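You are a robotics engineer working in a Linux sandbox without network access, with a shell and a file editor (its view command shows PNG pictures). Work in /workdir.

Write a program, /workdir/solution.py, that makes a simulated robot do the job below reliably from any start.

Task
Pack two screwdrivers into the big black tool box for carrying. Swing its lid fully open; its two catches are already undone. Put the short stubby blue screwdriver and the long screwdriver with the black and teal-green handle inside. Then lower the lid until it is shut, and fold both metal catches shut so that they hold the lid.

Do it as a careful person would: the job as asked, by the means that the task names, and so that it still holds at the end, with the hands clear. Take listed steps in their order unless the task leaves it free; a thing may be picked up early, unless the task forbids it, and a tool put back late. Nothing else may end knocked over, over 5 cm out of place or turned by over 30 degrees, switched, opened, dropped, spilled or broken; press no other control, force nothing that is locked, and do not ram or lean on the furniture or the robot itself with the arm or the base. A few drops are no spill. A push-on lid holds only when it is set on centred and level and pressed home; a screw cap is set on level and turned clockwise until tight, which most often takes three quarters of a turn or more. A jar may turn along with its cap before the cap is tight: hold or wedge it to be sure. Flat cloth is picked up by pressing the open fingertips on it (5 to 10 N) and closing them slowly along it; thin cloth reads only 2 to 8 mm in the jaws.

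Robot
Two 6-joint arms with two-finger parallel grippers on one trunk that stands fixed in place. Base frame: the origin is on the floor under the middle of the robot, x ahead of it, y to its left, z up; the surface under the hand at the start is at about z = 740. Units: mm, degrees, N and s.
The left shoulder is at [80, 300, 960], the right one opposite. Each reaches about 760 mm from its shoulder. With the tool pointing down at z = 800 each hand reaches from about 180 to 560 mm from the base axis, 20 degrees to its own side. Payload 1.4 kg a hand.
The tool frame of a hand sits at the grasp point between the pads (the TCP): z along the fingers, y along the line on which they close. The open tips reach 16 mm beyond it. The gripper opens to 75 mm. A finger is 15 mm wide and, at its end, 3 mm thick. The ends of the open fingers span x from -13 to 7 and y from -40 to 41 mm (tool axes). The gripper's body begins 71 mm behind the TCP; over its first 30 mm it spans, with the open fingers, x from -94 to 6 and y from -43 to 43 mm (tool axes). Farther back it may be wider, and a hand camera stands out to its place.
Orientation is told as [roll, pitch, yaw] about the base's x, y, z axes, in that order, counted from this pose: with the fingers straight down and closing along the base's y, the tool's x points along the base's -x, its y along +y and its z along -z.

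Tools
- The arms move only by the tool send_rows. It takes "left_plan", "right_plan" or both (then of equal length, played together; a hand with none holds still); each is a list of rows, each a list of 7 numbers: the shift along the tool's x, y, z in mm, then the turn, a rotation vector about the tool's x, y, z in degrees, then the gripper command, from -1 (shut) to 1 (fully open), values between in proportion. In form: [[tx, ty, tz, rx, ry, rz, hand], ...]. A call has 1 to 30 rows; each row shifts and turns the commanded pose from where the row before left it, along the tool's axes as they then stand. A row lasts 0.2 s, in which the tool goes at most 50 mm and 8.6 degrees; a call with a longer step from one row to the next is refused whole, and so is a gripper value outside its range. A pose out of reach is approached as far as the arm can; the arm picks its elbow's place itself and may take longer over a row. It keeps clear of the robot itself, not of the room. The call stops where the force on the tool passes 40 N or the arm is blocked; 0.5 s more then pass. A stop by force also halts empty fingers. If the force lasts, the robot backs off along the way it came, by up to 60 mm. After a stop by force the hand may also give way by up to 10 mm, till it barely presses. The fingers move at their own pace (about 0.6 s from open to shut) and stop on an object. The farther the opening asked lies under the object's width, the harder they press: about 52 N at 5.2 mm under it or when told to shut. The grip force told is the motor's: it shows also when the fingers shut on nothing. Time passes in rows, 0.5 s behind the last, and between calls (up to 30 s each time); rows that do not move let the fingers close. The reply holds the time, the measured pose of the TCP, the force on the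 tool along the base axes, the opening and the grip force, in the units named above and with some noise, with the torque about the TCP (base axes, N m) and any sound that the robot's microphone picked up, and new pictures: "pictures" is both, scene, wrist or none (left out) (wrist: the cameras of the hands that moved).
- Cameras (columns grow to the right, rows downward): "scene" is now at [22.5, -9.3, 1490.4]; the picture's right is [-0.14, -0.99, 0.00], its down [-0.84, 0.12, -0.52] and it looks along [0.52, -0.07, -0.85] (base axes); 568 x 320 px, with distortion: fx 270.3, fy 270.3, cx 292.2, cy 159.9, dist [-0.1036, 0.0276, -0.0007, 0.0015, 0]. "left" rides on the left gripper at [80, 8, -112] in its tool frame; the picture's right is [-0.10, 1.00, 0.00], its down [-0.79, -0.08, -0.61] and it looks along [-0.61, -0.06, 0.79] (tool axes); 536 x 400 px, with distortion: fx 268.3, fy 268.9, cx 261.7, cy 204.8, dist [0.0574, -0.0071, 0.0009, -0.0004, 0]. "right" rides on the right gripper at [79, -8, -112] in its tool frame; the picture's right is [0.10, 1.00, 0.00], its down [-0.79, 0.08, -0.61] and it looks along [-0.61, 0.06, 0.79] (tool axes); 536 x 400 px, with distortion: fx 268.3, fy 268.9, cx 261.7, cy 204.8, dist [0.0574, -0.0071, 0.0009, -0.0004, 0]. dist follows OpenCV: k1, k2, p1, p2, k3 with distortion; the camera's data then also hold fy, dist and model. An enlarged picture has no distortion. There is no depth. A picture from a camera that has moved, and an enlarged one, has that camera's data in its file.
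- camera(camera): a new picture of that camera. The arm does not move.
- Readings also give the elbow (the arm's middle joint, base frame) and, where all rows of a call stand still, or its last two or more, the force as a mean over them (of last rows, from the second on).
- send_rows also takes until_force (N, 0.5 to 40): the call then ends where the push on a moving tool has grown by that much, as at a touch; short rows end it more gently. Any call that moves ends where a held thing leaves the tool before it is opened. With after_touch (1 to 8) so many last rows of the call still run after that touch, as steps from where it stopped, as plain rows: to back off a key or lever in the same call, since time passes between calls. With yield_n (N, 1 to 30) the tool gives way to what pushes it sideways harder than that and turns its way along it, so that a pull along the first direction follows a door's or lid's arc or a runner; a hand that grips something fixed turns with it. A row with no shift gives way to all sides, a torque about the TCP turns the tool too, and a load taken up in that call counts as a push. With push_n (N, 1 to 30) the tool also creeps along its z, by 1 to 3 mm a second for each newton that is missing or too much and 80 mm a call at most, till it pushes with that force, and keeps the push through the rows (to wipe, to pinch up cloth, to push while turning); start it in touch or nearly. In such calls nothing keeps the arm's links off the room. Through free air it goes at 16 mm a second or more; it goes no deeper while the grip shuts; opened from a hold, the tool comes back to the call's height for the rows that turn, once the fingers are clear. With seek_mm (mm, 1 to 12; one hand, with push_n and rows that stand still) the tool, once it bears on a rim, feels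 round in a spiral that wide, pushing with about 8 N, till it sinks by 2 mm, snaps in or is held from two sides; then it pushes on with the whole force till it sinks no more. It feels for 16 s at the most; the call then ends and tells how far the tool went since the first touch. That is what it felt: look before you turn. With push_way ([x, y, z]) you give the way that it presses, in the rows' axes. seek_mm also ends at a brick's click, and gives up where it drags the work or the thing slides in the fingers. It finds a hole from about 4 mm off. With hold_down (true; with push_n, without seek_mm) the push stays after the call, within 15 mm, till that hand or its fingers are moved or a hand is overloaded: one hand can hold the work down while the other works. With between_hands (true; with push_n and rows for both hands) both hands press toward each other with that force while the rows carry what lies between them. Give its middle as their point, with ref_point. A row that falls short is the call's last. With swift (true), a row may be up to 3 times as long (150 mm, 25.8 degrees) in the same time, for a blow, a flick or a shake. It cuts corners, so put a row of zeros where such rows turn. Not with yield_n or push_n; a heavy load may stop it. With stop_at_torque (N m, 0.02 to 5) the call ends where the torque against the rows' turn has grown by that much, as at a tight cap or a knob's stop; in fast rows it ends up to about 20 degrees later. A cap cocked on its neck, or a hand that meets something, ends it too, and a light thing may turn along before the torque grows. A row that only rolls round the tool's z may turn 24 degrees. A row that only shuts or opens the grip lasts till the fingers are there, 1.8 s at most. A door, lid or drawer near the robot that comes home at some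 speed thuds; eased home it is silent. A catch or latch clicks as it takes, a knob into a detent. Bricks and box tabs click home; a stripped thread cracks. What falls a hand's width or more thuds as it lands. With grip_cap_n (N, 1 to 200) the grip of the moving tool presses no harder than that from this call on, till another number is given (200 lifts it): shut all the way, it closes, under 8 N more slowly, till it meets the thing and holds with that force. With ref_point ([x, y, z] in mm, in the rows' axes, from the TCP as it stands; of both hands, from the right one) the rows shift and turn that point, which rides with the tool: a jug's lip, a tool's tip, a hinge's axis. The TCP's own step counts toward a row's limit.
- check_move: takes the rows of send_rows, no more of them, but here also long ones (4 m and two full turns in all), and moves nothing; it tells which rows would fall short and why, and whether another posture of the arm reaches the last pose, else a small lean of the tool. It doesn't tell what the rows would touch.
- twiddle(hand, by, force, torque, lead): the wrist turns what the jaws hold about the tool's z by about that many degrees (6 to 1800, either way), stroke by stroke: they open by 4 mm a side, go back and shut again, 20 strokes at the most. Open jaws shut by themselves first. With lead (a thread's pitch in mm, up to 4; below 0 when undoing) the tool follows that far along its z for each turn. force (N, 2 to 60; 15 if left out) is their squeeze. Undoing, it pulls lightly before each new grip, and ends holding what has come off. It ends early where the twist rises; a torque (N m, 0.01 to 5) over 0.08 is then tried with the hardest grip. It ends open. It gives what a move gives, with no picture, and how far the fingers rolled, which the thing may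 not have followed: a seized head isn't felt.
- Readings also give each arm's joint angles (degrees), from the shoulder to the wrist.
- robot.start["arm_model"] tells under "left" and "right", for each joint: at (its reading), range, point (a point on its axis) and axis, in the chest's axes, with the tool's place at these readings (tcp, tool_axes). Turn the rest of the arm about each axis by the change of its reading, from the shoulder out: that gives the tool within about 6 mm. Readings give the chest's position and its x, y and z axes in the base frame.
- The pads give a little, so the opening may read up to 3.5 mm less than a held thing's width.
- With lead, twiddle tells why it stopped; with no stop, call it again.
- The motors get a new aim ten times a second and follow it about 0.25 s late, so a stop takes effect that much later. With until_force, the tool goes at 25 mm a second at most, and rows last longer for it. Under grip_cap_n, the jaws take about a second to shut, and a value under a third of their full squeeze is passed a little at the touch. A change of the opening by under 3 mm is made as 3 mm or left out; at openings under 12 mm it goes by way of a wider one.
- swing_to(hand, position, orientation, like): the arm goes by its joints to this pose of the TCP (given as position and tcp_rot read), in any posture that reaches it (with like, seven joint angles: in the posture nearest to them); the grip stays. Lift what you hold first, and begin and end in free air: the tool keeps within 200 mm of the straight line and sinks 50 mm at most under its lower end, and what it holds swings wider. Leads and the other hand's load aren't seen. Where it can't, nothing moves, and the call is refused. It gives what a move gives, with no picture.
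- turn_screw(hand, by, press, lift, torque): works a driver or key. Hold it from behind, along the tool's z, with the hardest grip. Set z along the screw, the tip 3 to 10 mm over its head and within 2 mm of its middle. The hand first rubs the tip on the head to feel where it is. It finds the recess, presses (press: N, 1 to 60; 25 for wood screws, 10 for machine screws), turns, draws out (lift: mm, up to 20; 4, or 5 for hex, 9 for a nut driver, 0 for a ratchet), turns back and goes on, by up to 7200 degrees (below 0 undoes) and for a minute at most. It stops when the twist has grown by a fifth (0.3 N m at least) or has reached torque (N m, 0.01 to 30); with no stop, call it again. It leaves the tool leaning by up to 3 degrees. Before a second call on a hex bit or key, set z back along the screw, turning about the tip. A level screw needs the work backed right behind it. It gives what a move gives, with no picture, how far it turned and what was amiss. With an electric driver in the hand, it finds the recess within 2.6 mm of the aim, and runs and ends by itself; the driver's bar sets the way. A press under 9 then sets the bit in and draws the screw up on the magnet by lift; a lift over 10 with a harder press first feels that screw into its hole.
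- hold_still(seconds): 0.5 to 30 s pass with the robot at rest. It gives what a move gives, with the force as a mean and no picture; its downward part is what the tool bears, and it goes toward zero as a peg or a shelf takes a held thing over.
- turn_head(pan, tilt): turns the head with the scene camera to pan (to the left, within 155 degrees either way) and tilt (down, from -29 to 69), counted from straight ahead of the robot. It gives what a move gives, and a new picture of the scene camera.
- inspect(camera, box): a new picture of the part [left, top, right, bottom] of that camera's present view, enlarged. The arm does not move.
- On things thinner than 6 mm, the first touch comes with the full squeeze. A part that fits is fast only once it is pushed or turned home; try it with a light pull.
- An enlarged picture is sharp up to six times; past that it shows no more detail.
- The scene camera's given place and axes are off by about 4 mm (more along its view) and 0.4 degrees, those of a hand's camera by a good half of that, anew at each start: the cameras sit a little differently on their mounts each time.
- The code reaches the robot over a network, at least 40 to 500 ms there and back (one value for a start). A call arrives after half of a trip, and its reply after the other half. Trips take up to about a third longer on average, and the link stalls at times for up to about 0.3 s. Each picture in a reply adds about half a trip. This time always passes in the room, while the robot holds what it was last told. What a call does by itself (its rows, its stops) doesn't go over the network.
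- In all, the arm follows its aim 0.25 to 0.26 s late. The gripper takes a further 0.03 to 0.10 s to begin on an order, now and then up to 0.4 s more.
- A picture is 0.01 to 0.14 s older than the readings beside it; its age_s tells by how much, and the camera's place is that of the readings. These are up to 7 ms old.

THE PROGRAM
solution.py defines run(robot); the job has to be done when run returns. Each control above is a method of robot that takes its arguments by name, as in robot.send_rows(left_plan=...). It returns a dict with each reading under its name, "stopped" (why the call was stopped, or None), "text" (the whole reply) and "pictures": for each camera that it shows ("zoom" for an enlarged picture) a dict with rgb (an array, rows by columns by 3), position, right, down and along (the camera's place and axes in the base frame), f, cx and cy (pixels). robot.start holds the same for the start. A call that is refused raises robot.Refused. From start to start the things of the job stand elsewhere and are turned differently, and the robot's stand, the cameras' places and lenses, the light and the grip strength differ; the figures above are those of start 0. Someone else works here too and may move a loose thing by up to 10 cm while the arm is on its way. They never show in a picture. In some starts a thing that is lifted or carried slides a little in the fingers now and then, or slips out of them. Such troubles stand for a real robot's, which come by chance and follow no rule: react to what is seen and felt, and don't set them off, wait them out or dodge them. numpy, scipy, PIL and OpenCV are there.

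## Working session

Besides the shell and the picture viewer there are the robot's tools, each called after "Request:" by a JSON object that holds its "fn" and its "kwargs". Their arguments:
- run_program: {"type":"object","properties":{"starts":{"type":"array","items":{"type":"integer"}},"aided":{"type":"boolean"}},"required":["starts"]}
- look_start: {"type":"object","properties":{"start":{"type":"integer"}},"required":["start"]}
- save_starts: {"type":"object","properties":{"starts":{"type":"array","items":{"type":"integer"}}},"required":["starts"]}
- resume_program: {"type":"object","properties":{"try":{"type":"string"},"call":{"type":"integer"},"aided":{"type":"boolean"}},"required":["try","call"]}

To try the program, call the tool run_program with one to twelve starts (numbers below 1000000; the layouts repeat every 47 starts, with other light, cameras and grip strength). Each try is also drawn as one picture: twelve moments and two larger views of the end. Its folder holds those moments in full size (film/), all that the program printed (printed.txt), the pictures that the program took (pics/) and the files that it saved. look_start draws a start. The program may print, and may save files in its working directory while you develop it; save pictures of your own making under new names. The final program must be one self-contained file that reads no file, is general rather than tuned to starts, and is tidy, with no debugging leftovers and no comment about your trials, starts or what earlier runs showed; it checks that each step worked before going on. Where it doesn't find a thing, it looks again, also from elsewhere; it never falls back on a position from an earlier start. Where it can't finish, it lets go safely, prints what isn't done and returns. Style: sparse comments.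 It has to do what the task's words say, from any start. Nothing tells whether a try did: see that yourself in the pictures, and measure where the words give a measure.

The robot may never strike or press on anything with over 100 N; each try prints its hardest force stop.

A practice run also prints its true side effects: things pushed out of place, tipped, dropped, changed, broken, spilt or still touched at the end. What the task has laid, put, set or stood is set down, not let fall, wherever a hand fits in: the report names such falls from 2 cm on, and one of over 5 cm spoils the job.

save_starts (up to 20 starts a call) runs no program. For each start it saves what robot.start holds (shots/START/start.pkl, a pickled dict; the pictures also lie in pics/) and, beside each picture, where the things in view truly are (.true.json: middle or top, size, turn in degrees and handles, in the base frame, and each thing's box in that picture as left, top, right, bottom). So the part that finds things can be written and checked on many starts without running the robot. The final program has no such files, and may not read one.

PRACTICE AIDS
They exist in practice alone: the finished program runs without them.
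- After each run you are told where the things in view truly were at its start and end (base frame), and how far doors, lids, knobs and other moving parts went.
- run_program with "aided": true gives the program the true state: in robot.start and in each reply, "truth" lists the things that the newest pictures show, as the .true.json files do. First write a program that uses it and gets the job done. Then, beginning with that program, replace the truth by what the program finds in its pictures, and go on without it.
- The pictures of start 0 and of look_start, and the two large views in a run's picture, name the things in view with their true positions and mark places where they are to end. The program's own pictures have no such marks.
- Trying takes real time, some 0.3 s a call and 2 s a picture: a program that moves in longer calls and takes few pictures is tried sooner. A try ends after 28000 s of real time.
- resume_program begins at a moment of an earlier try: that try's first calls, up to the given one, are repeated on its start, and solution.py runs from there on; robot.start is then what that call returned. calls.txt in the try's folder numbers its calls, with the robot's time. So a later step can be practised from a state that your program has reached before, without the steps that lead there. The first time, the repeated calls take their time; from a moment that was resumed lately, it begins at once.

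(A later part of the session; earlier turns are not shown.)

```bash
cd /workdir && cat src/f_job.py
```

```text
# ---------------------------------------------------------------- the job

NO_LOAD = np.zeros((0, 4))


class Job:
    BAR_AIMS = (0, 14, -14, 26, -26)
    CATCH_AIMS = [(0, 0), (-14, 4), (14, 4), (0, -8), (0, 10), (-24, -4), (24, -4)]
    SQUEEZES = [(65, 134, 0), (85, 139, -8), (110, 139, 8), (135, 139, 0)]  # lead, last height, place along

    def __init__(self, robot):
        self.robot = robot
        self.left, self.right = Arm(robot, "left"), Arm(robot, "right")
        self.eyes = Eyes(robot, (self.left, self.right))
        self.box = self.wall = self.front_arm = self.back_arm = None
        self.touched_at, self.drift = None, np.zeros(3)
        self.grip, self.bar_misses, self.bar_offsets = None, 0, {}
        self.drivers, self.held, self.astray = {}, None, set()
        self.felt, self.put_misses = np.zeros(3), 0
        self.catches, self.catch_misses = [Box.CATCH_OPEN] * 2, 0

    # ------------------------------------------------------------ looking and getting about

    def survey(self):
        if self.wall is None:
            bound = self.eyes.right_bound(self.right)
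            self.wall = Block("wall", np.zeros(3), np.eye(3), [230, -1000, 0], [1300, bound, 1130])
            log('bound', bound)  # DEV
        self.box = self.eyes.find_box()
        self.front_arm, self.back_arm = (self.left, self.right)[::self.box.side]
        for kind in Stubby, Long:
            self.locate(kind)

    def note_box(self, box):
        """Takes the box's new place, and sums up how far the robot itself has shifted it."""
        if self.touched_at is not None:
            self.drift, self.touched_at = self.drift + box.origin - self.touched_at, None
        self.box = box
        return box

    def look_at_box(self, *lids):
        seen = self.eyes.follow_box(self.box, lids or (0.0, Box.OPEN))
        if not seen:
            self.eyes.turn_head()
            seen = self.eyes.follow_box(self.box, (0.0, 35.0, 70.0, Box.OPEN))
        if not seen:
            self.withdraw()
            raise Trouble("the box cannot be made out")
        return self.note_box(seen)

    def confirm_box(self, planned):
        box = self.look_at_box(planned.lid)
        if norm(box.origin - planned.origin) > 18 or abs(box.yaw - planned.yaw) > 5 or abs(box.lid - planned.lid) > 9:
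            raise Trouble("the box has been moved")
        return box

    def look_for(self, kind, spot):
        lookout = Lookout(self.right.kin, spot, self.box.blocks(self.catches) + [self.wall])
        log('lookout', spot, lookout.cost, lookout.values)  # DEV
        if lookout.cost < 40:
            with suppress(Trouble):
                self.travel(self.right, *lookout.pose(spot))
                return self.eyes.sight_driver(self.right, kind, self.box, self.drivers.get(kind))
        return None

    def locate(self, kind):
        """Finds a screwdriver with the head's camera, or else with the hand's from a row of places."""
        last = self.drivers.get(kind)
        driver = self.eyes.find_driver(kind, self.box, last)
        if not driver:
            self.withdraw()
            driver = self.eyes.find_driver(kind, self.look_at_box(), last)
        spots = [last.origin] if last else []
        spots += [self.box.at([along, 0, 20]) for along in (-110, 40) if self.box.lid > 90]
        spots += [self.box.origin + [x, y, 15] for y in (-190, -320) for x in (-60, -220, 80)]
        for spot in spots:
            driver = driver or self.look_for(kind, spot)
        if not driver:
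            raise Trouble(f"the {kind.NAME} is nowhere to be seen")
        log('located', kind.NAME, drivererr(driver))  # DEV
        self.drivers[kind] = driver
        self.astray.discard(kind)
        return driver

    def travel(self, arm, p, R):
        other = self.left if arm is self.right else self.right
        balls = other.kin.balls(other.q, other.shape())[:-6]
        hand = Block("hand", np.zeros(3), np.eye(3), (balls[:, :3] - balls[:, 3:]).min(0),
                     (balls[:, :3] + balls[:, 3:]).max(0))
        arm.travel(p, R, self.box.blocks(self.catches) + [self.wall, slab(60), hand])
        arm.settle(p, R)

    def park(self, arm):
        p, R = Rest(arm.kin, self.box, self.wall).pose(arm.kin)
        if norm(p - arm.p) > 30:
            self.travel(arm, p, R)

    def withdraw(self):
        for arm in self.left, self.right:
            self.park(arm)

    # ------------------------------------------------------------ lid

    def take_bar(self, farthest):
        arm, planned = self.back_arm, self.box
        self.empty_hand()
        self.park(self.front_arm)
        self.grip = grip = BarGrip(arm.kin, farthest, [self.wall])
        log('grip', grip.cost, grip.values, grip.widest(planned))  # DEV
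        arm.set_opening(grip.widest(planned), grip_cap_n=200)
        _, R, hover = grip.pose(planned, planned.lid)
        aim = self.bar_offsets.get(planned.lid > 50, 0.0) + self.BAR_AIMS[self.bar_misses % len(self.BAR_AIMS)]
        aside = aim * planned.side * R[:, 1]
        self.travel(arm, hover + aside, R)
        box = self.confirm_box(planned)
        p, R, hover = grip.pose(box, box.lid)
        self.eyes.wrist(arm)  # DEV
        self.touched_at = box.origin
        arm.line(p + aside + 0.5 * (hover - p), R)
        arm.line(p + aside, R, 6)
        arm.settle(p + aside, R, 6, 1)
        arm.set_opening(0, grip_cap_n=12)
        self.bar_misses = 0 if self.holds_bar() else self.bar_misses + 1
        if self.bar_misses:
            self.leave_bar()
            raise Trouble("the hand missed the lid's bar")

    def holds_bar(self):
        return 9 < self.back_arm.width < 22

    def leave_bar(self):
        arm = self.back_arm
        arm.relax()
        p, R, hover = self.grip.pose(self.box, self.box.lid)
        if self.holds_bar():
            self.bar_offsets[self.box.lid > 50] = np.clip(self.box.side * R[:, 1] @ (arm.p - p), -25, 25)
            log('bar offsets', self.bar_offsets, arm.p - p)  # DEV
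        arm.set_opening(self.grip.OPENING - 8, grip_cap_n=200)
        arm.line(arm.p + 1.2 * (hover - p))

    def sweep(self, goal):
        """Leads the held bar along its arc, a little beyond the goal and slowly at the end."""
        arm, box = self.back_arm, self.box
        offset = arm.p - self.grip.pose(box, box.lid)[0]
        log('offset', offset)  # DEV
        way, span = np.sign(goal - box.lid), abs(goal - box.lid)
        angles = goal + way * np.r_[np.arange(-span, -12, 1.2), np.arange(-min(span, 12), 4, 0.6)]
        poses = [(p + offset, R) for p, R, _ in (self.grip.pose(box, lid) for lid in angles)]
        reached, self.touched_at = 0, box.origin
        for _ in range(3):
            with suppress(Trouble):
                arm.glide(poses[reached:], forces=[box.lifting_force(lid) for lid in angles[reached:]])
                reached = -1
                break
            reached = int(np.argmin([norm(p - arm.p) for p, _ in poses]))
            if not self.holds_bar():
                break
        self.box = box.with_lid(np.clip(angles[reached], 0, box.OPEN))

    def swing_lid(self, goal):
        if abs(self.look_at_box().lid - goal) < 4:
            return
        self.take_bar(self.box)
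        for _ in range(3):
            self.sweep(goal)
            seen = self.box.lid > 50 and self.holds_bar() and self.eyes.follow_box(self.box, (self.box.lid,))
            if not seen or abs(self.note_box(seen).lid - goal) < 4:
                break
        self.leave_bar()
        if abs(self.look_at_box().lid - goal) > 4:
            raise Trouble(f"the lid stands at {self.box.lid:.0f} degrees")

    def open_lid(self):
        for kind in self.drivers:
            self.make_room(kind)
        self.swing_lid(Box.OPEN)

    def slide_box(self, shift):
        """Draws the shut box by its bar along the table."""
        self.take_bar(max(self.box, self.box.shifted(shift), key=lambda box: box.x))
        arm, steps = self.back_arm, np.linspace(0, 1, 2 + int(norm(shift) / 5))
        try:
            arm.glide([(arm.p + t * shift, arm.R) for t in steps], forces=[5.5 * unit(shift)] * len(steps))
            self.box = self.box.shifted(shift)
        finally:
            self.leave_bar()
        self.park(arm)
        self.look_at_box(0.0)

    # ------------------------------------------------------------ screwdrivers

    def around(self, box, kind):
        """What stands in the way of handling this screwdriver."""
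        return box.blocks() + [self.wall] + [d.block(8) for other, d in self.drivers.items() if other is not kind]

    def picks(self, driver, box):
        blocks = self.around(box, type(driver))
        picks = [Pick(self.right.kin, driver, tilt, grasp, blocks) for tilt in Pick.TILTS for grasp in driver.GRASPS]
        return sorted(picks, key=lambda pick: pick.cost)

    def plan_put(self, driver, p, R):
        box = self.box.shifted(self.felt)
        return Put(self.right.kin, box, type(driver), driver.hold(p, R), self.around(box, type(driver)))

    def plan_transfer(self, driver):
        best, least = None, np.inf
        for pick in self.picks(driver, self.box):
            if pick.cost + 2 < least:
                cost = pick.cost + self.plan_put(driver, *pick.pose(driver)[:2]).cost
                best, least = (pick, cost) if cost < least else (best, least)
        return best

    def make_room(self, kind):
        """Lays a screwdriver a little aside if the open lid would bar the way to it."""
        self.empty_hand()
        driver = self.locate(kind) if kind in self.astray else self.drivers[kind]
        opened = self.box.with_lid(Box.OPEN)
        cramped = self.picks(driver, opened)[0].cost
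        if self.box.holds(driver.origin) or cramped < Pick.CRAMPED:
            return
        self.withdraw()
        table = self.eyes.map_table(driver.origin[:2] - 200, driver.origin[:2] + 260)
        table.forget(driver.beads(), 12)
        shifts = [np.array([x, y, 0.0]) for x in range(-90, 31, 30) for y in range(-90, 91, 15)]
        free = [shift for shift in shifts if table.is_bare(driver.shifted(shift).footprint(), 6)]
        costs = [self.picks(driver.shifted(shift), opened)[0].cost + 0.05 * norm(shift) for shift in free]
        log('room', cramped, len(free), min(costs + [1e3]), free[int(np.argmin(costs))] if free else None)  # DEV
        if not free or min(costs) > 0.7 * cramped:
            return
        self.swing_lid(0.0)
        self.take(kind, lambda driver: self.picks(driver, self.box)[0])
        self.lay_aside(free[int(np.argmin(costs))])
        self.park(self.right)
        self.locate(kind)

    def take(self, kind, choose):
        """Picks a screwdriver off the table. Keeps its pose as the jaws shut, with the hand's."""
        arm, driver = self.right, self.drivers[kind]
        pick = choose(driver)
        log('pick', kind.NAME, pick.cost, pick.tilt, pick.grasp, pick.values)  # DEV
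        if pick.cost > Pick.HOPELESS:
            self.astray.add(kind)
            raise Trouble(f"the hand cannot get at the {kind.NAME}")
        self.park(self.left)
        arm.set_opening(Pick.OPENING, grip_cap_n=200)
        _, R, hover = pick.pose(driver)
        self.travel(arm, hover, R)
        seen = self.eyes.sight_driver(arm, kind, self.box, driver)
        log('sighted', drivererr(seen))  # DEV
        if not seen:
            self.astray.add(kind)
            raise Trouble(f"the {kind.NAME} is not where it was")
        self.drivers[kind] = seen
        if norm((seen.origin - driver.origin)[:2]) > 28 or seen.axes[:, 0] @ driver.axes[:, 0] < 0.97:
            raise Trouble(f"the {kind.NAME} has been moved")
        p, R, hover = pick.pose(seen)
        near = p + 0.4 * (hover - p)
        arm.line(near, R)
        arm.settle(near, R, 3)
        self.astray.add(kind)
        arm.line(p - 4 * UP, R, 5)
        arm.relax()
        arm.set_opening(0)
        log('grasp miss', arm.p - p)  # DEV
        self.held = seen, arm.p, arm.R
        arm.load = kind.balls(arm.R.T @ (seen.origin - arm.p), arm.R.T @ seen.axes) + [0, 0, 0, 6]
        if not self.holding():
            arm.set_opening(Pick.OPENING)
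        arm.line(hover + 10 * UP, R)
        self.eyes.wrist(arm)  # DEV
        self.check_hold(kind)

    def holding(self):
        if self.right.opening > 0 or not 20 < self.right.width < 42:
            self.held, self.right.load = None, NO_LOAD
        return self.held is not None

    def check_hold(self, kind):
        if not self.holding():
            raise Trouble(f"the {kind.NAME} is not in the hand")

    def set_down(self, driver, low, near, high):
        """Lowers the held screwdriver to the pose that it has as driver, and lets go."""
        arm, kind, (p, R) = self.right, type(driver), low
        arm.line(*near)
        arm.line(p - 10 * UP, R, 5)
        log('put miss', arm.p - p)  # DEV
        self.check_hold(kind)
        if arm.p[2] > p[2] + np.clip(6 * self.put_misses, 16, 36):
            self.put_misses += 1
            self.felt = np.clip(self.felt + self.feel_box(), -30, 30)
            log('felt', self.felt)  # DEV
            arm.line(*high)
            raise Trouble(f"the {kind.NAME} does not get down to the ground")
        arm.relax()
        arm.set_opening(Put.OPENING)
        self.drivers[kind], self.held, arm.load, self.put_misses = driver, None, NO_LOAD, 0
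        arm.line(*high)

    def feel_box(self):
        """The least shift of the box that explains why the right hand gets no lower."""
        arm, blocks = self.right, self.box.shifted(self.felt).blocks()
        balls = arm.kin.balls(arm.q, arm.shape()) - [0, 0, 6, 0]

        def cost(x, y):
            return (gaps(balls - np.c_[x, y, 0 * x, 0 * x][:, None], blocks) + 5) ** 2 + 0.01 * (x ** 2 + y ** 2)

        shift, least = search(cost, (-25, 25), (-25, 25), samples=400, rounds=4)
        return np.r_[shift, 0] * (least < 60)

    def lay_aside(self, shift):
        driver, p, R = self.held
        low, near, high = ((p + shift + rise * unit(UP - R[:, 2]), R) for rise in (0, 35, 70))
        self.travel(self.right, *high)
        self.set_down(driver.shifted(shift), low, near, high)

    def empty_hand(self):
        if self.holding():
            self.lay_aside(np.zeros(3))

    def pack(self, kind):
        if self.look_at_box().lid < 90 or not self.holding():
            self.make_room(kind)
            if self.box.holds(self.drivers[kind].origin):
                return
            self.swing_lid(Box.OPEN)
            self.take(kind, self.plan_transfer)
        planned = self.look_at_box(Box.OPEN)
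        put = self.plan_put(*self.held)
        log('put', put.cost, put.values)  # DEV
        self.travel(self.right, *put.way(planned.shifted(self.felt), [1])[0])
        self.check_hold(kind)
        self.touched_at = self.confirm_box(planned).origin
        self.eyes.wrist(self.right)  # DEV
        box = self.box.shifted(self.felt)
        laid = put.laid(box)
        self.set_down(kind(*laid), *put.way(box, (0, 0.25, 1)))
        seen = self.look_for(kind, laid[0]) or self.eyes.find_driver(kind, box, None)
        log('packed', drivererr(seen), box.local(laid[0]), seen and box.local(seen.origin))  # DEV
        if seen and not box.holds(seen.origin):
            raise Trouble(f"the {kind.NAME} is not in the box")
        self.astray.discard(kind)

    # ------------------------------------------------------------ catches

    def plan_pinch(self, box, k):
        catches = [4.0 if i == k else angle for i, angle in enumerate(self.catches)]
        return Pinch(self.front_arm.kin, box, k, box.blocks(catches) + [self.wall, slab(45)])

    def draw_near(self, k):
        """Slides the box toward the robot as far as it takes to bring a catch within reach."""
        box, costs = self.box, {0: self.plan_pinch(self.box, k).cost}
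        bearable = Pinch.EASY if self.catch_misses > 1 else Pinch.STRAINED
        if costs[0] < bearable:
            return
        self.withdraw()
        end = box.at([-box.HALF_LENGTH, 0, 0])[:2]
        table = self.eyes.map_table(end - 160, end + [30, 160])
        for pull in range(20, 121, 20):
            strip = box.at([[-box.HALF_LENGTH - pull, across, 0] for across in range(-90, 91, 15)])
            if pull > 40 and not table.is_bare(np.c_[strip, np.full(len(strip), 8)], 0):
                break
            costs[pull] = self.plan_pinch(box.shifted(-pull * box.along), k).cost
            if costs[pull] < bearable / 2:
                break
        log('pulls', costs)  # DEV
        if min(costs, key=costs.get):
            self.slide_box(-min(costs, key=costs.get) * box.along)

    def fold_catch(self, k):
        clicks = self.front_arm.clicks
        try:
            if self.catches[k]:
                self.press_catch(k, clicks)
        finally:
            if self.front_arm.clicks > clicks:
                self.catches[k] = 0.0
        if self.catches[k]:
            self.catch_misses += 1
            raise Trouble("the catch does not click")

    def press_catch(self, k, clicks):
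        arm = self.front_arm
        self.park(self.back_arm)
        self.look_at_box(0.0)
        self.draw_near(k)
        pinch = self.plan_pinch(self.box, k)
        log('pinch', k, pinch.cost, pinch.values)  # DEV
        arm.set_opening(0, grip_cap_n=200)
        planned, R = self.box, pinch.axes(self.box)
        self.travel(arm, pinch.fold(planned)[0], R)
        box = self.confirm_box(planned)
        self.eyes.wrist(arm)  # DEV
        self.touched_at = box.origin
        box = box.shifted(box.axes[:, :2] @ self.CATCH_AIMS[self.catch_misses % len(self.CATCH_AIMS)])
        way = [arm.p] + pinch.fold(box)
        arm.glide([(a + t * (b - a), R) for a, b in zip(way, way[1:]) for t in (0.33, 0.67, 1)])
        for lead, height, place in self.SQUEEZES:
            if arm.clicks == clicks:
                self.squeeze(pinch, box.shifted(place * box.along), lead, height)

    def squeeze(self, pinch, box, lead, height):
        """Leans on the lid so that the fingertips grip, and shuts the jaws over its edge."""
        arm = self.front_arm
        p, R, hover = pinch.pose(box)
        arm.line(hover, R)
        arm.set_opening(pinch.OPENING)
        arm.settle(hover, R)
        arm.line(p - 15 * UP, R, 6)
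        self.eyes.wrist(arm)  # DEV
        on_lid, on_catch = pinch.tips(box, pinch.OPENING - 20)
        give = arm.kin.give(arm.q, on_lid, -UP) + arm.kin.give(arm.q, on_catch, -0.42 * box.front)
        force = min(lead / norm(arm.kin.forward(arm.q + give)[0] - arm.p), 22.0)
        shares = [0.4, 0.6, 0.8] + [1] * 8 + [0.7, 0.4, 0.1]
        openings = np.interp(range(len(shares)), [3, 8], [pinch.OPENING, pinch.opening_at(box, height) - 2])
        arm.play([arm.kin.command(arm.q + share * force * give) for share in shares], 49, 8.5, list(openings))
        log('squeeze', lead, height, force, arm.clicks)  # DEV
        arm.line(hover, R)

    def restore_box(self):
        self.withdraw()
        self.look_at_box(0.0)
        log('drift', self.drift)  # DEV
        if norm(self.drift) > 28:
            self.slide_box(-self.drift)
            if norm(self.drift) > 32:
                raise Trouble("the box is not back in its place")

    # ------------------------------------------------------------ all in all

    def persist(self, step, attempts=8):
        for _ in range(attempts):
            try:
                step()
                return True
            except (Trouble, self.robot.Refused) as trouble:
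                print(f"Hitch: {trouble}.")
                log('TROUBLE', trouble)  # DEV
        return False

    def let_go(self):
        if self.box is not None:
            self.persist(self.empty_hand, 2)
            self.persist(self.withdraw, 2)


def run(robot):
    job = Job(robot)
    steps = [("finding the box and the screwdrivers", job.survey),
             ("opening the lid", job.open_lid),
             ("packing the stubby screwdriver", lambda: job.pack(Stubby)),
             ("packing the long screwdriver", lambda: job.pack(Long)),
             ("shutting the lid", lambda: job.swing_lid(0.0)),
             ("folding the near catch", lambda: job.fold_catch(0)),
             ("folding the far catch", lambda: job.fold_catch(1)),
             ("leaving the box in its place", job.restore_box),
             ("drawing the hands back", job.withdraw)]
    for i, (_, step) in enumerate(steps):
        if not job.persist(step):
            job.let_go()
            print("Not done: " + "; ".join(name for name, _ in steps[i:]) + ".")
            return
    print("Both screwdrivers are in the box, its lid is shut and both catches have clicked.")
```

```bash
cd /workdir && cat src/e_eyes.py devtrace.py xbase.py x.py
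```

```text
# ---------------------------------------------------------------- seeing

WOOD = np.array([0.15, -0.3])


class View:
    """A picture with its camera. The balls (x, y, z, radius) mark what the robot hides in it."""

    def __init__(self, picture, in_front=()):
        self.rgb = balanced(picture["rgb"].astype(np.float32))
        self.position = np.array(picture["position"], float)
        self.axes = np.array([picture[name] for name in ("right", "down", "along")], float).T
        self.focal = np.array([picture["f"], picture.get("fy", picture["f"])])
        self.centre = np.array([picture["cx"], picture["cy"]])
        self.dist = np.zeros(5) if picture.get("dist") is None else np.array(picture["dist"], float)
        self.open = np.ones(self.rgb.shape[:2], np.float32)
        for ball in in_front:
            depth = (ball[:3] - self.position) @ self.axes[:, 2]
            if depth > ball[3]:
                radius = int(self.focal[0] * ball[3] * norm(ball[:3] - self.position) / depth ** 2)
                cv2.circle(self.open, tuple(map(int, self.project(ball[:3]))), radius, 0, -1)

    def project(self, points):
        d = (points - self.position) @ self.axes
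        xy = d[..., :2] / np.maximum(d[..., 2:], 1)
        if self.dist.any():
            (k1, k2, p1, p2, _), r2 = self.dist, np.minimum((xy ** 2).sum(-1, keepdims=True), 6)
            xy = xy * (1 + k1 * r2 + k2 * r2 ** 2 + 2 * xy @ [[p2], [p1]]) + r2 * [p2, p1]
        return self.centre + self.focal * xy

    def on_plane(self, pixel, height):
        xy = cv2.undistortPoints(np.reshape((pixel - self.centre) / self.focal, (1, 1, 2)), np.eye(3), self.dist)
        ray = self.axes @ np.r_[xy.ravel(), 1]
        return self.position + ray * (height - self.position[2]) / min(ray[2], -0.05)

    def sample(self, layer, points):
        """The layer's values where the points appear; 0 outside the picture."""
        pixels = self.project(points).astype(np.float32).reshape(-1, points.shape[-2], 2)
        return cv2.remap(layer, pixels, None, cv2.INTER_LINEAR).reshape(points.shape[:-1] + layer.shape[2:])

    def smooth(self, width, near):
        """The colours, blurred over so many millimetres at the distance of a point."""
        return cv2.GaussianBlur(self.rgb, (0, 0), max(0.6, width * self.focal[0] / norm(near - self.position)))


def glow(rgb):
    """Brightness on a logarithmic scale, with the warm colour of wood counting more than grey."""
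    return np.log(np.maximum(2 * rgb[..., 0] - rgb[..., 2], rgb[..., 1]) + 12)


def tint(rgb):
    """A colour apart from its brightness: red and blue against green, on a logarithmic scale."""
    logs = np.log(rgb + 10)
    return logs[..., ::2] - logs[..., 1:2]


def wood_colour(rgb):
    """The colour of well-lit wood among these, or None where there is hardly any."""
    red, green, blue = np.moveaxis(rgb, -1, 0)
    warm = rgb[(red > 1.3 * blue + 10) & (green > 0.65 * red) & (red < 250)]
    return np.median(warm[warm[:, 1] >= np.median(warm[:, 1])], 0) if len(warm) > 0.02 * red.size else None


def balanced(rgb):
    """Takes out a camera's colour cast, judged by the table's wood."""
    wood = wood_colour(rgb[::3, ::3])
    red, blue = (0, 0) if wood is None else np.clip(WOOD - tint(wood), -0.08, 0.08)
    return rgb * np.exp([red, 0, blue], dtype=np.float32)


def hue_match(rgb, hue):
    """How strongly colours lean toward this tint, from 0 to 1."""
    way, tints = unit(hue), tint(rgb)
    aside = np.abs(tints @ [-way[1], way[0]])
    return np.clip((tints @ way - 1.2 * aside) / norm(hue), 0, 1).astype(np.float32)


def edge_strength(inner, outer):
    """Mean step from dark to bright across an outline, and the share of the outline in sight.

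    The samples hold the glow first and the view's openness last."""
    seen = np.minimum(inner[..., -1], outer[..., -1]) > 0.99
    return (np.tanh(outer[..., 0] - inner[..., 0]) * seen).mean(-1), seen.mean(-1)


class TableMap:
    """Where a view shows the table's bare top, within a range of x and y."""
    CELL = 3.0

    def __init__(self, view, low, high):
        x, y = np.mgrid[low[0]:high[0]:self.CELL, low[1]:high[1]:self.CELL]
        self.cells, self.eye = np.dstack([x, y, np.full_like(x, TABLE)]), view.position
        rgb = view.sample(view.smooth(1.5, self.cells.mean((0, 1))), self.cells)
        seen = view.sample(view.open, self.cells) > 0.99
        self.wood = wood_colour(rgb[seen])
        if self.wood is None:
            raise Trouble("the table is not in view")
        self.bare = cv2.morphologyEx(np.uint8(seen & self.like_wood(rgb)), cv2.MORPH_OPEN, np.ones((5, 5))) > 0

    def like_wood(self, rgb):
        red, blue = np.moveaxis(tint(rgb) - tint(self.wood), -1, 0)
        return (np.abs(red) < 0.2) & (blue < 0.12) & (blue > -0.3) & (rgb[..., 1] > 0.5 * self.wood[1])

    def forget(self, balls, margin):
        """Counts as bare what these balls hide."""
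        rays = unit(self.cells - self.eye)
        for ball in balls:
            self.bare |= np.linalg.norm(np.cross(rays, ball[:3] - self.eye), axis=-1) < ball[3] + margin

    def is_bare(self, balls, margin):
        taken = self.cells[~self.bare][:, None, :2]
        return bool((np.linalg.norm(taken - balls[:, :2], axis=-1) > balls[:, 3] + margin).all())


def cuboid_edges(low, high, upright, top, bottom):
    """Samples along a cuboid's rounded edges: centre of the rounding, the two faces' normals, its radius."""
    rows, ends = [], np.array([low, high], float)
    for a, b, c in (0, 1, 2), (1, 2, 0), (2, 0, 1):
        for i, j in np.ndindex(2, 2):
            normals = np.eye(3)[[b, c]] * [[2 * i - 1], [2 * j - 1]]
            radius = upright if a == 2 else top if normals[:, 2].sum() > 0 else bottom
            for place in np.linspace(low[a] + 12, high[a] - 12, 2 + int((high[a] - low[a]) / 13)):
                point = np.zeros(3)
                point[[a, b, c]] = place, ends[i, b], ends[j, c]
                rows.append(np.r_[point - radius * normals.sum(0), normals.ravel(), radius])
    return np.array(rows)


def box_outline(view, box):
    """Points of the box's outline in this view with their outward normals, and which belong to the lid."""
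    a, b = box.HALF_LENGTH, box.HALF_WIDTH
    parts = [(cuboid_edges([-a, -b, 0], [a, b, box.RIM], 14, 1, 10), box.origin, box.axes),
             (cuboid_edges([-a, -b, box.RIM], [a, b, box.TOP], 14, 8, 1), *box.hinged(box.HINGE, box.lid))]
    found = []
    for k, (edges, origin, axes) in enumerate(parts):
        points, one, other = origin + edges[:, :3] @ axes.T, edges[:, 3:6] @ axes.T, edges[:, 6:9] @ axes.T
        ray = points - view.position
        first, second = ((face * ray).sum(1, keepdims=True) for face in (one, other))
        normals = unit(np.abs(second) * one + np.abs(first) * other)
        points = points + edges[:, 9:] * normals
        beside = points + 6 * normals + np.linspace(-450, 450, 91)[:, None, None] * unit(ray)
        covered = np.min([block.distance(beside) for block in box.solids() + box.fittings()], (0, 1)) < 0
        found.append(np.c_[points, normals, np.full(len(points), k)][((first * second)[:, 0] < 0) & ~covered])
    found = np.concatenate(found)
    return found[:, :3], found[:, 3:6], found[:, 6] > 0


def fit_box(view, box, shift, yaw, lid, width, samples=400):
    """Moves the box within these bounds until its outline, blurred so wide, parts dark from bright."""
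    points, normals, on_lid = box_outline(view, box)
    pairs = box.local(points + np.multiply.outer([-width, width], normals)) - box.HINGE
    layer = np.dstack([glow(view.smooth(width / 2, box.origin)), view.open])

    def cost(x, y, turned, swung):
        local = np.where(on_lid[:, None], pairs @ turn([-1, 0, 0], swung)[:, None], pairs) + box.HINGE
        places = local @ (box.axes.T @ turn(UP, -turned))[:, None] + (box.origin + np.c_[x, y, 0 * x])[:, None, None]
        strength, seen = edge_strength(*np.moveaxis(view.sample(layer, places), 1, 0))
        return -strength / (0.75 * seen + 0.25)

    swing = max(-lid, -box.lid), min(lid, box.OPEN - box.lid)
    (x, y, turned, swung), least = search(cost, (-shift, shift), (-shift, shift), (-yaw, yaw), swing,
                                          samples=samples, rounds=5)
    return Box(box.x + x, box.y + y, box.yaw + turned, box.side, box.lid + swung), -least


def catches_seen(view, box, table):
    """How clearly the open catches and the lid's lip show on the side where this box has them."""
    rim = [((side * 20, 104, height), (side, 0, 0)) for side in (-1, 1) for height in range(115, 146, 5)]
    rim += [((place, 104, 148), (0, 0, 1)) for place in range(-15, 16, 5)]
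    lip = [((place, 121, 130), (0, 1, 0)) for place in range(-35, 36, 5)]
    origin, axes = box.hinged(box.CATCH_PIVOT, -box.CATCH_OPEN)
    parts = [(rim, origin + place * box.along, axes) for place in box.CATCHES] + [(lip, box.origin, box.axes)]
    rgb, score = view.smooth(1.2, box.origin), 0.0
    for edge, origin, axes in parts:
        points, normals = np.moveaxis(np.array(edge, float), 1, 0)
        pairs = origin + (points + np.multiply.outer([-5, 5], normals)) @ axes.T
        sight = pairs[0] + np.linspace(0, 0.25, 40)[:, None, None] * (view.position - pairs[0])
        seen = np.min([block.distance(sight) for block in box.solids()], (0, 1)) > 0
        inner, outer = view.sample(rgb, pairs)
        step = np.tanh(np.linalg.norm(np.log((outer + 12) / (inner + 12)), axis=1) / 0.4)
        score += (step - 0.4 - table.like_wood(inner))[seen].sum() / len(points)
    return score


def handle_outline(kind, origin, way, eye):
    """Points of a handle's outline as seen from the eye, with their outward normals. Works on stacks."""
    place, radius = np.array(kind.PROFILE, float).T
    sides, ends = np.linspace(place[0], place[-1], 7 + int(np.ptp(place) / 14)), np.arange(30, 151, 20)
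    along = np.r_[sides, sides, [place[0]] * len(ends), [place[-1]] * len(ends)]
    around = np.radians(np.r_[0 * sides, 0 * sides + 180, -ends, ends])[:, None]
    centres = origin[:, None] + along[:, None] * way[:, None]
    ray = unit(centres - eye)
    across = unit(np.cross(way[:, None], ray))
    normals = np.cos(around) * across + np.sin(around) * np.cross(ray, across)
    radial = unit(normals - (normals @ way[:, :, None]) * way[:, None])
    return centres + (np.interp(along, place, radius)[:, None] - 5) * radial + 5 * normals, normals


def fit_driver(view, driver, shift, rise, yaw, width):
    """Moves a screwdriver within these bounds onto its image. Also rates its outline, colour and shaft."""
    kind, rgb = type(driver), view.smooth(width / 2, driver.origin)
    layer = np.dstack([glow(rgb), hue_match(rgb, kind.HUE), view.open])
    logs = np.log(view.smooth(width / 3, driver.origin) + 12)

    def rate(x, y, z, turned):
        origin, way = driver.origin + np.c_[x, y, z], heading(driver.yaw + turned)
        points, normals = handle_outline(kind, origin, way, view.position)
        inner, outer, beyond = (view.sample(layer, points + step * normals) for step in (-width, width, 9))
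        strength, seen = edge_strength(inner, outer)
        across = unit(np.cross(way, origin - view.position))[:, None]
        band, shaft = (origin[:, None] + np.linspace(*span, 6)[:, None] * way[:, None]
                       for span in (kind.BAND, kind.SHAFT))
        colour = np.mean([view.sample(layer, band + 5 * UP + side * across)[..., 1] for side in (-7, 0, 7)], (0, 2))
        left, middle, right = (view.sample(logs, shaft + side * across) for side in (-7, 0, 7))
        steps = np.linalg.norm([middle - left, middle - right, left - right], axis=-1)
        ridge = np.tanh((steps[:2].min(0) - steps[2] / 2) / 0.3).mean(1)
        return np.array([strength / (0.7 * seen + 0.3), colour - 2 * beyond[..., 1].mean(1), ridge])

    values, _ = search(lambda *values: -np.dot([1, 0.5, 0.15], rate(*values)), (-shift, shift), (-shift, shift),
                       (-rise, rise), (-yaw, yaw), samples=300, rounds=6)
    return kind(driver.origin + values[:3], turn(UP, driver.yaw + values[3])), rate(*values[:, None])[:, 0]


def coloured_spots(view, kind, near):
    """Places on the table where the view shows a patch of the screwdriver's colour, the strongest first."""
    match = hue_match(view.smooth(3, near), kind.HUE) * view.open
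    spots = []
    for level in 0.6, 0.25:
        count, labels, stats, centres = cv2.connectedComponentsWithStats(np.uint8(match > level))
        found = []
        for k in range(1, count):
            spot = view.on_plane(centres[k], TABLE + kind.RADIUS + 6) - 6 * UP
            area = stats[k, cv2.CC_STAT_AREA] * (norm(spot - view.position) / view.focal[0]) ** 2
            if 120 < area < 3500 and 150 < spot[0] < 950 and all(norm(spot - other) > 25 for other in spots):
                found.append((min(area, 900) * match[labels == k].mean(), spot))
        spots += [spot for _, spot in sorted(found, key=lambda entry: -entry[0])[:4]]
    return spots


def best_driver(view, kind, box, last, rise):
    """The screwdriver in this view, or None. Where it was last seen, a fainter likeness will do."""
    best, most = None, 0.0
    band, near = np.mean(kind.BAND), last.origin if last else box.origin
    groups = [[fit_driver(view, kind(spot - band * heading(yaw), turn(UP, yaw)), 8 + 0.4 * band, rise, 35, 4)
               for yaw in range(0, 360, 60)] for spot in coloured_spots(view, kind, near)]
    if last:
        groups.append([fit_driver(view, kind(last.origin, turn(UP, last.yaw)), 28, rise, 20, 4)])
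    for fits in groups:
        for driver, _ in sorted(fits, key=lambda fit: -np.dot([1, 0.5, 0.15], fit[1]))[:2]:
            driver, (outline, colour, shaft) = fit_driver(view, driver, 6, rise / 2, 8, 2)
            stayed = bool(last) and norm(driver.origin - last.origin) < 40
            boxed = box.lid > 90 and box.holds(driver.origin)
            likeness = outline + 0.15 * shaft + 0.2 * stayed + 0.6 * boxed - kind.LIKENESS
            likeness += 0.1 * (driver.axes[:, 0] @ last.axes[:, 0] if last else 0)
            log('   fit', kind.NAME[:4], driver.origin, driver.yaw, *(round(100 * v) for v in (outline, colour, shaft, likeness)))  # DEV
            if colour > (0.12 if stayed and outline > 0.4 else 0.35) and likeness > most:
                best, most = driver, likeness
    return best


class Eyes:
    HEAD = [(0, 52), (-15, 48), (15, 48), (0, 42)]
    SURE = 0.2

    def __init__(self, robot, arms):
        self.robot, self.arms, self.looks, self.wide = robot, arms, 0, None

    def scene(self, reply, name):
        shot(name, reply, self.arms)  # DEV
        balls = np.concatenate([arm.kin.balls(arm.q, arm.shape()) for arm in self.arms])
        return View(reply["pictures"][name], balls + [0, 0, 0, 12])

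    def wrist(self, arm):
        reply = self.robot.camera(camera=arm.side)
        shot(arm.side, reply, self.arms)  # DEV
        return View(reply["pictures"][arm.side])

    def turn_head(self):
        pan, tilt = self.HEAD[self.looks % len(self.HEAD)]
        self.looks += 1
        self.wide = self.scene(self.robot.turn_head(pan=pan, tilt=tilt), "scene")

    def zoom(self, points):
        pixels, size = self.wide.project(np.array(points, float)), np.array(self.wide.rgb.shape[1::-1])
        low, high = np.clip(pixels.min(0), 0, size - 40), np.clip(pixels.max(0), 40, size)
        return self.scene(self.robot.inspect(camera="scene", box=[int(v) for v in (*low, *high)]), "zoom")

    def zoom_table(self, low, high):
        return self.zoom([[x, y, TABLE] for x in (low[0], high[0]) for y in (low[1], high[1])])

    def zoom_box(self, box, margin, height):
        return self.zoom(box.at([[along * (box.HALF_LENGTH + margin), across * (150 + margin), up]
                                 for along in (-1, 1) for across in (-1, 1) for up in (0, height)]))

    def map_table(self, low, high):
        return TableMap(self.zoom_table(low, high), low, high)

    def right_bound(self, arm):
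        """The y up to which the table is free of tall things, as the hand's camera sees it from above."""
        table = TableMap(self.wrist(arm), arm.p[:2] + [20, -300], arm.p[:2] + [140, 120])
        reached = table.cells[0, table.bare.mean(0) > 0.3, 1]
        return min([*(reached + 32), arm.p[1] - 30])

    def find_box(self):
        self.turn_head()
        box = fit_box(self.wide, Box(600, 50, 0, 1), 250, 30, 0, 18, 15000)[0]
        box = fit_box(self.wide, box, 30, 6, 0, 8)[0]
        view = self.zoom_box(box, 15, box.TOP)
        box, score = fit_box(view, fit_box(view, box, 12, 3, 0, 5)[0], 5, 1, 0, 2.5)
        table = TableMap(view, box.origin - 300, box.origin + 300)
        sides = [Box(box.x, box.y, box.yaw, side) for side in (1, -1)]
        left, right = (max(catches_seen(view, box.shifted(slip * box.along), table) for slip in (-6, -3, 0, 3))
                       for box in sides)
        log('box', box.origin, box.yaw, score * 100, left * 100, right * 100)  # DEV
        if score < self.SURE or abs(left - right) < 0.4 / self.looks:
            raise Trouble("the box and its catches cannot be made out")
        return sides[int(right > left)]

    def follow_box(self, box, lids):
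        """Where the box stands now, its lid shut or near one of the other angles given; None if it isn't seen."""
        view = self.zoom_box(box, 50, 330 if any(lids) else box.TOP)
        fits = []
        for lid in lids:
            play = 18 if lid else 0
            stayed, score = fit_box(view, box.with_lid(lid), 0.7, 0.15, play, 2.5)
            fits.append((stayed, score + 0.02))
            for guess in box.with_lid(lid), fit_box(view, box.with_lid(lid), 130, 20, 0, 16, 3000)[0]:
                fits.append(fit_box(view, fit_box(view, guess, 22, 5, play, 7)[0], 7, 1.5, play / 4, 2.5))
        box, score = max(fits, key=lambda fit: fit[1] - 0.0005 * norm(fit[0].origin - box.origin))
        log('   seen box', box.origin[:2], box.yaw, box.lid, round(100 * score), [round(100 * s) for _, s in fits], boxerr(box))  # DEV
        return box if score > self.SURE else None

    def find_driver(self, kind, box, last):
        for right, left in (box.y - 480, box.y - 60), (box.y - 130, box.y + 400):
            driver = best_driver(self.zoom_table((box.x - 330, right), (box.x + 170, left)), kind, box, last, 0)
            if driver:
                return driver
        return None

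    def sight_driver(self, arm, kind, box, last):
        view = self.wrist(arm)
        view.position -= arm.kin.DROOP
        return best_driver(view, kind, box, last, 20)


import pickle
np.set_printoptions(precision=1, suppress=True, linewidth=200)
LOG = open('log.txt', 'w', buffering=1); DATA = open('data.pkl', 'wb', buffering=0); SHOTS = open('shots.pkl', 'wb', buffering=0)
TRUTH = {}
def log(*a): print(*[round(float(x), 1) if isinstance(x, float) else x for x in a], file=LOG)
def tr(reply):
    TRUTH.update({t['name']: t for t in reply.get('truth', [])})
    return TRUTH
def trace(a, pose):
    r = a.reply; T = tr(r); s = ''
    if 'tool box' in T: s += f" box {T['tool box']['centre'][:2]} {T['tool box']['yaw']}"
    for n in ('tool box lid', 'tool box left catch', 'tool box right catch'):
        if n in T: s += f" {T[n]['now']}"
    for n in ('stubby screwdriver', 'screwdriver'):
        if n in T and a.side == 'right' and norm(T[n]['centre'] - a.p) < 150: s += f" {n[:4]}{np.round(T[n]['centre']).astype(int)}{T[n]['yaw']:.0f}/{T[n]['tilt']}"
    skip = ('left_', 'right_', 'chest', 'head', 'time', 'right joints', 'left joints', 'stops so')
    extra = [l for l in r['text'].split('\n') if not l.startswith(skip)]
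    DATA.write(pickle.dumps((a.side, pose[0], pose[1], {k: v for k, v in r.items() if k not in ('pictures',)})))
    log(f"  {a.side[0]} t{r['time_s']} p{np.round(a.p).astype(int)} lag{np.round(a.p-pose[0]).astype(int)} F{np.round(r[a.side+'_ft_force']).astype(int)} w{a.width}{s}", r['stopped'] or '', *extra)
def shot(what, reply, arms):
    SHOTS.write(pickle.dumps(dict(what=what, pics={k: {**p, 'rgb': cv2.imencode('.png', p['rgb'])[1]} for k, p in reply['pictures'].items()}, truth=dict(tr(reply)), q=[a.q for a in arms], width=[a.width for a in arms], p=[a.p for a in arms], R=[a.R for a in arms])))
def truebox(T):
    c = np.array(T['tool box']['centre']); a = np.array(T['tool box left catch']['pivot']); b = np.array(T['tool box right catch']['pivot'])
    d = (b - a) * np.sign((b - a)[0])
    return Box(c[0], c[1], np.degrees(np.arctan2(d[1], d[0])), 1 if (a + b)[1] / 2 > c[1] else -1, T['tool box lid']['now'])
def truedriver(T, kind):
    t = T['stubby screwdriver' if kind is Stubby else 'screwdriver']
    yaw = (t['yaw'] - 90 + 90) % 180 - 90
    return kind(np.array(t['centre']) - (16 if kind is Stubby else 70) * heading(yaw), turn(UP, yaw))

def boxerr(box):
    if 'tool box left catch' not in TRUTH: return ''
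    t = truebox(TRUTH); return f"ERR {box.origin[:2] - t.origin[:2]} {box.yaw - t.yaw:.1f} {box.lid - t.lid:.1f}"
def drivererr(d):
    if not d or 'stubby screwdriver' not in TRUTH: return d and f"{d.origin} {d.yaw:.0f}"
    t = truedriver(TRUTH, type(d)); return f"{d.origin} {d.yaw:.0f} ERR {d.origin - t.origin} {d.yaw - t.yaw:.1f}"

def setup(robot, catches=(0.0, 60.0)):
    job = Job(robot)
    for arm in job.left, job.right:
        arm.opening = arm.width
        arm.anchor()
    job.eyes.turn_head()
    job.box = truebox(TRUTH)
    job.wall = Block("wall", np.zeros(3), np.eye(3), [230, -1000, 0], [1300, -340, 1130])
    job.front_arm, job.back_arm = (job.left, job.right)[::job.box.side]
    job.catches = list(catches)
    return job

def state(job, tag, k=1):
    arm = job.front_arm; r = arm.reply; box = truebox(TRUTH)
    tips = [box.local(arm.p + arm.R @ np.array([7.0, w * box.side * arm.width / 2, 16.0])) for w in (-1, 1)]
    F = np.array(r[arm.side + '_ft_force']) @ box.axes
    print(tag, f"w{arm.width:.0f} g{r[arm.side + '_finger_force']:.0f} in{np.round(tips[0]).astype(int)} out{np.round(tips[1]).astype(int)} F{np.round(F).astype(int)} slope{np.degrees(np.arcsin(abs(arm.R[2,1]))):.0f}",
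          min(99, TRUTH['tool box left catch']['now']), TRUTH['tool box right catch']['now'], box.origin[:2].astype(int), 'STOP' if r['stopped'] else '', 'CLICK' if 'click' in r['text'] else '')

def run(robot):
    job = setup(robot); arm = job.front_arm
    def squeeze(pinch, box, lead, inward=0.42):
        p, R, hover = pinch.pose(box)
        arm.set_opening(pinch.OPENING); job.travel(arm, hover + 20 * UP, R)
        arm.line(hover, R); arm.settle(hover, R); arm.line(p - 15 * UP, R, 6)
        on_lid, on_catch = pinch.tips(box, pinch.OPENING - 20)
        give = arm.kin.give(arm.q, on_lid, -UP) + arm.kin.give(arm.q, on_catch, -inward * box.front)
        force = min(lead / norm(arm.kin.forward(arm.q + give)[0] - arm.p), 22.0); q = arm.q
        print('== k', pinch.k, pinch.values, 'force', round(force, 1))
        arm.play([arm.kin.command(q + s * force * give) for s in (0.3, 0.6, 0.8, 1, 1)], 49, 8.5, [75, 75, 70, 65, 60])
        for o in np.arange(56, 30, -3.2):
            arm.play([arm.kin.command(q + force * give)] * 2, 49, 8.5, [o] * 2)
            if arm.reply[arm.side + '_finger_force'] > 1.5 or arm.reply['stopped'] or 'click' in arm.reply['text']: state(job, f'  o{o:.0f}')
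            if arm.reply['stopped'] or arm.clicks: break
        arm.relax(); arm.line(hover, R)
    box = job.box
    for k, lead in (0, 25), (0, 65):
        squeeze(job.plan_pinch(box, k), box, lead)
    job.SQUEEZES = []
    job.persist(lambda: job.fold_catch(1), 1)
    box = truebox(TRUTH)
    for slope, skew, lead in (38, -8, 65), (38, -8, 90), (48, -8, 65), (30, -8, 65):
        pinch = job.plan_pinch(box, 1); pinch.values[0] = slope; pinch.values[2] = skew
        if not arm.clicks: squeeze(pinch, truebox(TRUTH), lead)
```

```bash
cd /workdir && grep -l -E "between_hands|hold_down|push_n" *.py; cat sq.py sm.sh hi.sh lg.sh; ls runs | tr '\n' ' '
```

```text
import sys,re,glob,numpy as np
for d in sys.argv[1:]:
    L=[l for l in open(d+'/log.txt').read().split('\n') if l.startswith(('  l t','  r t','pinch','squeeze'))]; clicks=0; out=[]
    for i,l in enumerate(L):
        if l.startswith('pinch'):
            if out: print(*out)
            v=re.findall(r'-?[\d.]+',l); out=[d[5:].replace('_start',':'),'k'+v[0],'c'+v[1],[round(float(x)) for x in v[2:]]]
        if l.startswith('squeeze'):
            a,b=L[i-2],L[i-1]; v=l.split()
            lag=re.search(r'lag\[\s*(-?\d+)\s+(-?\d+)\s+(-?\d+)',a).groups(); pa=re.search(r' p\[\s*(-?\d+)\s+(-?\d+)\s+(-?\d+)',a).groups(); pb=re.search(r' p\[\s*(-?\d+)\s+(-?\d+)\s+(-?\d+)',b).groups()
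            row=re.search(r'stopped in row (\d+)',b); ok=int(v[4])>clicks; clicks=int(v[4])
            out.append(f"| z{pa[2]}+{int(lag[2])-15} F{float(v[3]):.0f}{' r'+row.group(1) if row else ''}{' CLICK' if ok else ''}")
    print(*out)
#!/bin/bash
# one-line summary per run
for d in "$@"; do echo -n "${d#runs/} "; grep -E "^(TROUBLE|room|pulls|squeeze|grasp miss|put miss|drift|felt|put |pick |offset)|thud|stopped.*(force|block)" $d/log.txt | sed -E 's/^offset.*/o/; s/^pick \S+ \S+ ([0-9]+).*/pick\1/; s/^put ([0-9]+).*/put\1/; s/^grasp miss \[ *(\S+) +(\S+) +([-0-9]+).*/gz\3/; s/^put miss \[ *(\S+) +(\S+) +([-0-9]+).*/pz\3/; s/^squeeze ([0-9]+) .* ([0-9])$/s\1:\2/; s/^pulls.* ([0-9]+): [^:]*$/pull\1/; s/^  . t([0-9]+).*thud.*/THUD\1/; s/^  . t([0-9]+).*stopped.*/STOP\1/; s/^TROUBLE the (.*)/<\1>/; s/screwdriver //; s/\.[0-9 ] */ /g; s/ +/ /g' | tr '\n' ' '; echo; done
#!/bin/bash
for d in "$@"; do echo "== $d"; grep -vE "^  [lr] t${X:+|$X}" $d/log.txt | sed 's/array//g; s/np.float64//g; s/\(\.[0-9]\)[0-9]*/\1/g; s/\.0\b//g; s/  */ /g; s/\[ /[/g; s/\. /  /g; s/  */ /g' | cut -c1-${W:-130}; done
#!/bin/bash
# compact view of a log
cut -c1-${2:-210} $1/log.txt | sed 's/ 60.0 60.0//; s/\.0,/,/g; s/\.0\]/]/g; s/  */ /g'
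002_start1 005_start0 005_start4 006_start0 007_start0 008_start0 009_start0 010_start0 011_start0 012_start0 013_start0 014_start0 014_start22 014_start4 015_start4 016_start22 016_start4 017_start22 018_start22 019_start10 019_start11 019_start2 019_start23 019_start27 019_start3 019_start39 019_start43 020_start11 021_start10 022_start10 023_start10 023_start11 023_start2 023_start3 024_start10 024_start17 024_start27 024_start3 024_start39 024_start45 025_start10 029_start94 029_start95 029_start96 029_start97 030_start100 030_start101 030_start102 030_start96 030_start98 030_start99 031_start103 031_start104 031_start105 031_start106 031_start107 031_start108 031_start109 031_start110 032_start105 033_start107 034_start105 034_start106 034_start107 034_start109 035_start109 035_start126 035_start136 035_start144 035_start151 035_start157 036_start157 037_start157 
```

```bash
cd /workdir && python sq.py runs/03[3-5]* 2>&1 | cut -c1-200 | head -100
```

```text
034:105 k0 c0.0 [38, 3, 0, -10] | z885+3 F16 r14 CLICK
034:105 k1 c4.7 [44, 44, -11, -13] | z879+4 F6 CLICK
034:106 k0 c0.0 [38, 1, 0, -10] | z884+2 F16 r11 CLICK
034:106 k1 c4.0 [45, 42, 9, -13] | z885+11 F6 CLICK
034:107 k0 c0.0 [38, 0, 0, -10] | z884+1 F20 CLICK
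034:107 k1 c1.4 [39, 37, -1, -10] | z892+13 F7 r8 CLICK

035:109 k0 c0.0 [38, -1, 0, -10] | z883+-1 F22 r14 CLICK
035:109 k1 c0.7 [38, 26, 0, -10] | z889+7 F10 r14 CLICK
035:126 k0 c0.1 [38, 9, 0, -10] | z886+-2 F18 CLICK
035:126 k1 c7.7 [41, 49, -15, -16] | z895+18 F7 r9 | z894+17 F9 r9 | z894+17 F11 r14 | z894+18 F14 r10
035:126 k1 c9.0 [39, 50, -15, -16] | z894+16 F7 | z894+16 F9 | z894+17 F11 r10 | z895+17 F14
035:126 k1 c1.5 [38, 38, -1, -11] | z895+5 F8 r7 | z894+12 F10 r10 | z871+-23 F13 | z895+7 F16 r10
035:126 k1 c1.8 [38, 39, -3, -11] | z894+13 F8 r10 | z894+14 F10 r9 | z894+13 F13 r10 | z894+12 F16 r14 CLICK
035:136 k0 c0.1 [38, 7, 0, -10] | z891+3 F18 r11 CLICK
035:136 k1 c7.2 [41, 48, -14, -15] | z887+11 F6 | z887+10 F8 | z887+10 F11 CLICK
035:144 k0 c0.5 [38, 23, 0, -10] | z886+0 F12 r9 CLICK
035:144 k1 c9.2 [38, 50, -15, -16] | z894+16 F7 r9 CLICK
035:151 k0 c0.0 [38, 7, 0, -10] | z887+2 F16 r10 CLICK
035:151 k1 c7.0 [42, 48, -14, -15] | z879+3 F6 CLICK
035:157 k0 c0.0 [38, 3, 0, -10] | z881+-2 F18 r13 CLICK
035:157 k1 c4.0 [38, 44, -8, -15] | z881+2 F6 r9 | z880+1 F9 r14 | z880+2 F11 r14 | z880+2 F13 r8
035:157 k1 c4.5 [40, 44, -9, -14] | z879+1 F7 | z879+1 F9 | z879+1 F11 | z879+1 F14
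035:157 k1 c1.2 [39, 35, -1, -10] | z881+-5 F8 r10 | z880+-2 F10 | z858+-36 F14 | z881+-10 F16 r10
035:157 k1 c1.3 [38, 36, 0, -10] | z881+1 F8 r9 | z881+1 F10 r6 | z881+0 F13 r10 | z881+0 F16 r10
035:157 k1 c1.5 [39, 38, -1, -11] | z880+0 F8 r10 | z881+1 F10 r7 | z881+1 F12 r10 | z881+0 F16 r10
035:157 k1 c1.5 [39, 38, -1, -10] | z880+0 F8 | z880+0 F10 r14 | z880+1 F13 r14 | z880+0 F16 r7
035:157 k1 c1.7 [39, 39, -3, -10] | z839+-55 F8 | z875+-11 F9 | z852+-29 F12 | z859+-35 F15
035:157 k1 c1.8 [40, 39, -3, -11] | z880+0 F8 r8 | z880+1 F10 r8 CLICK
```

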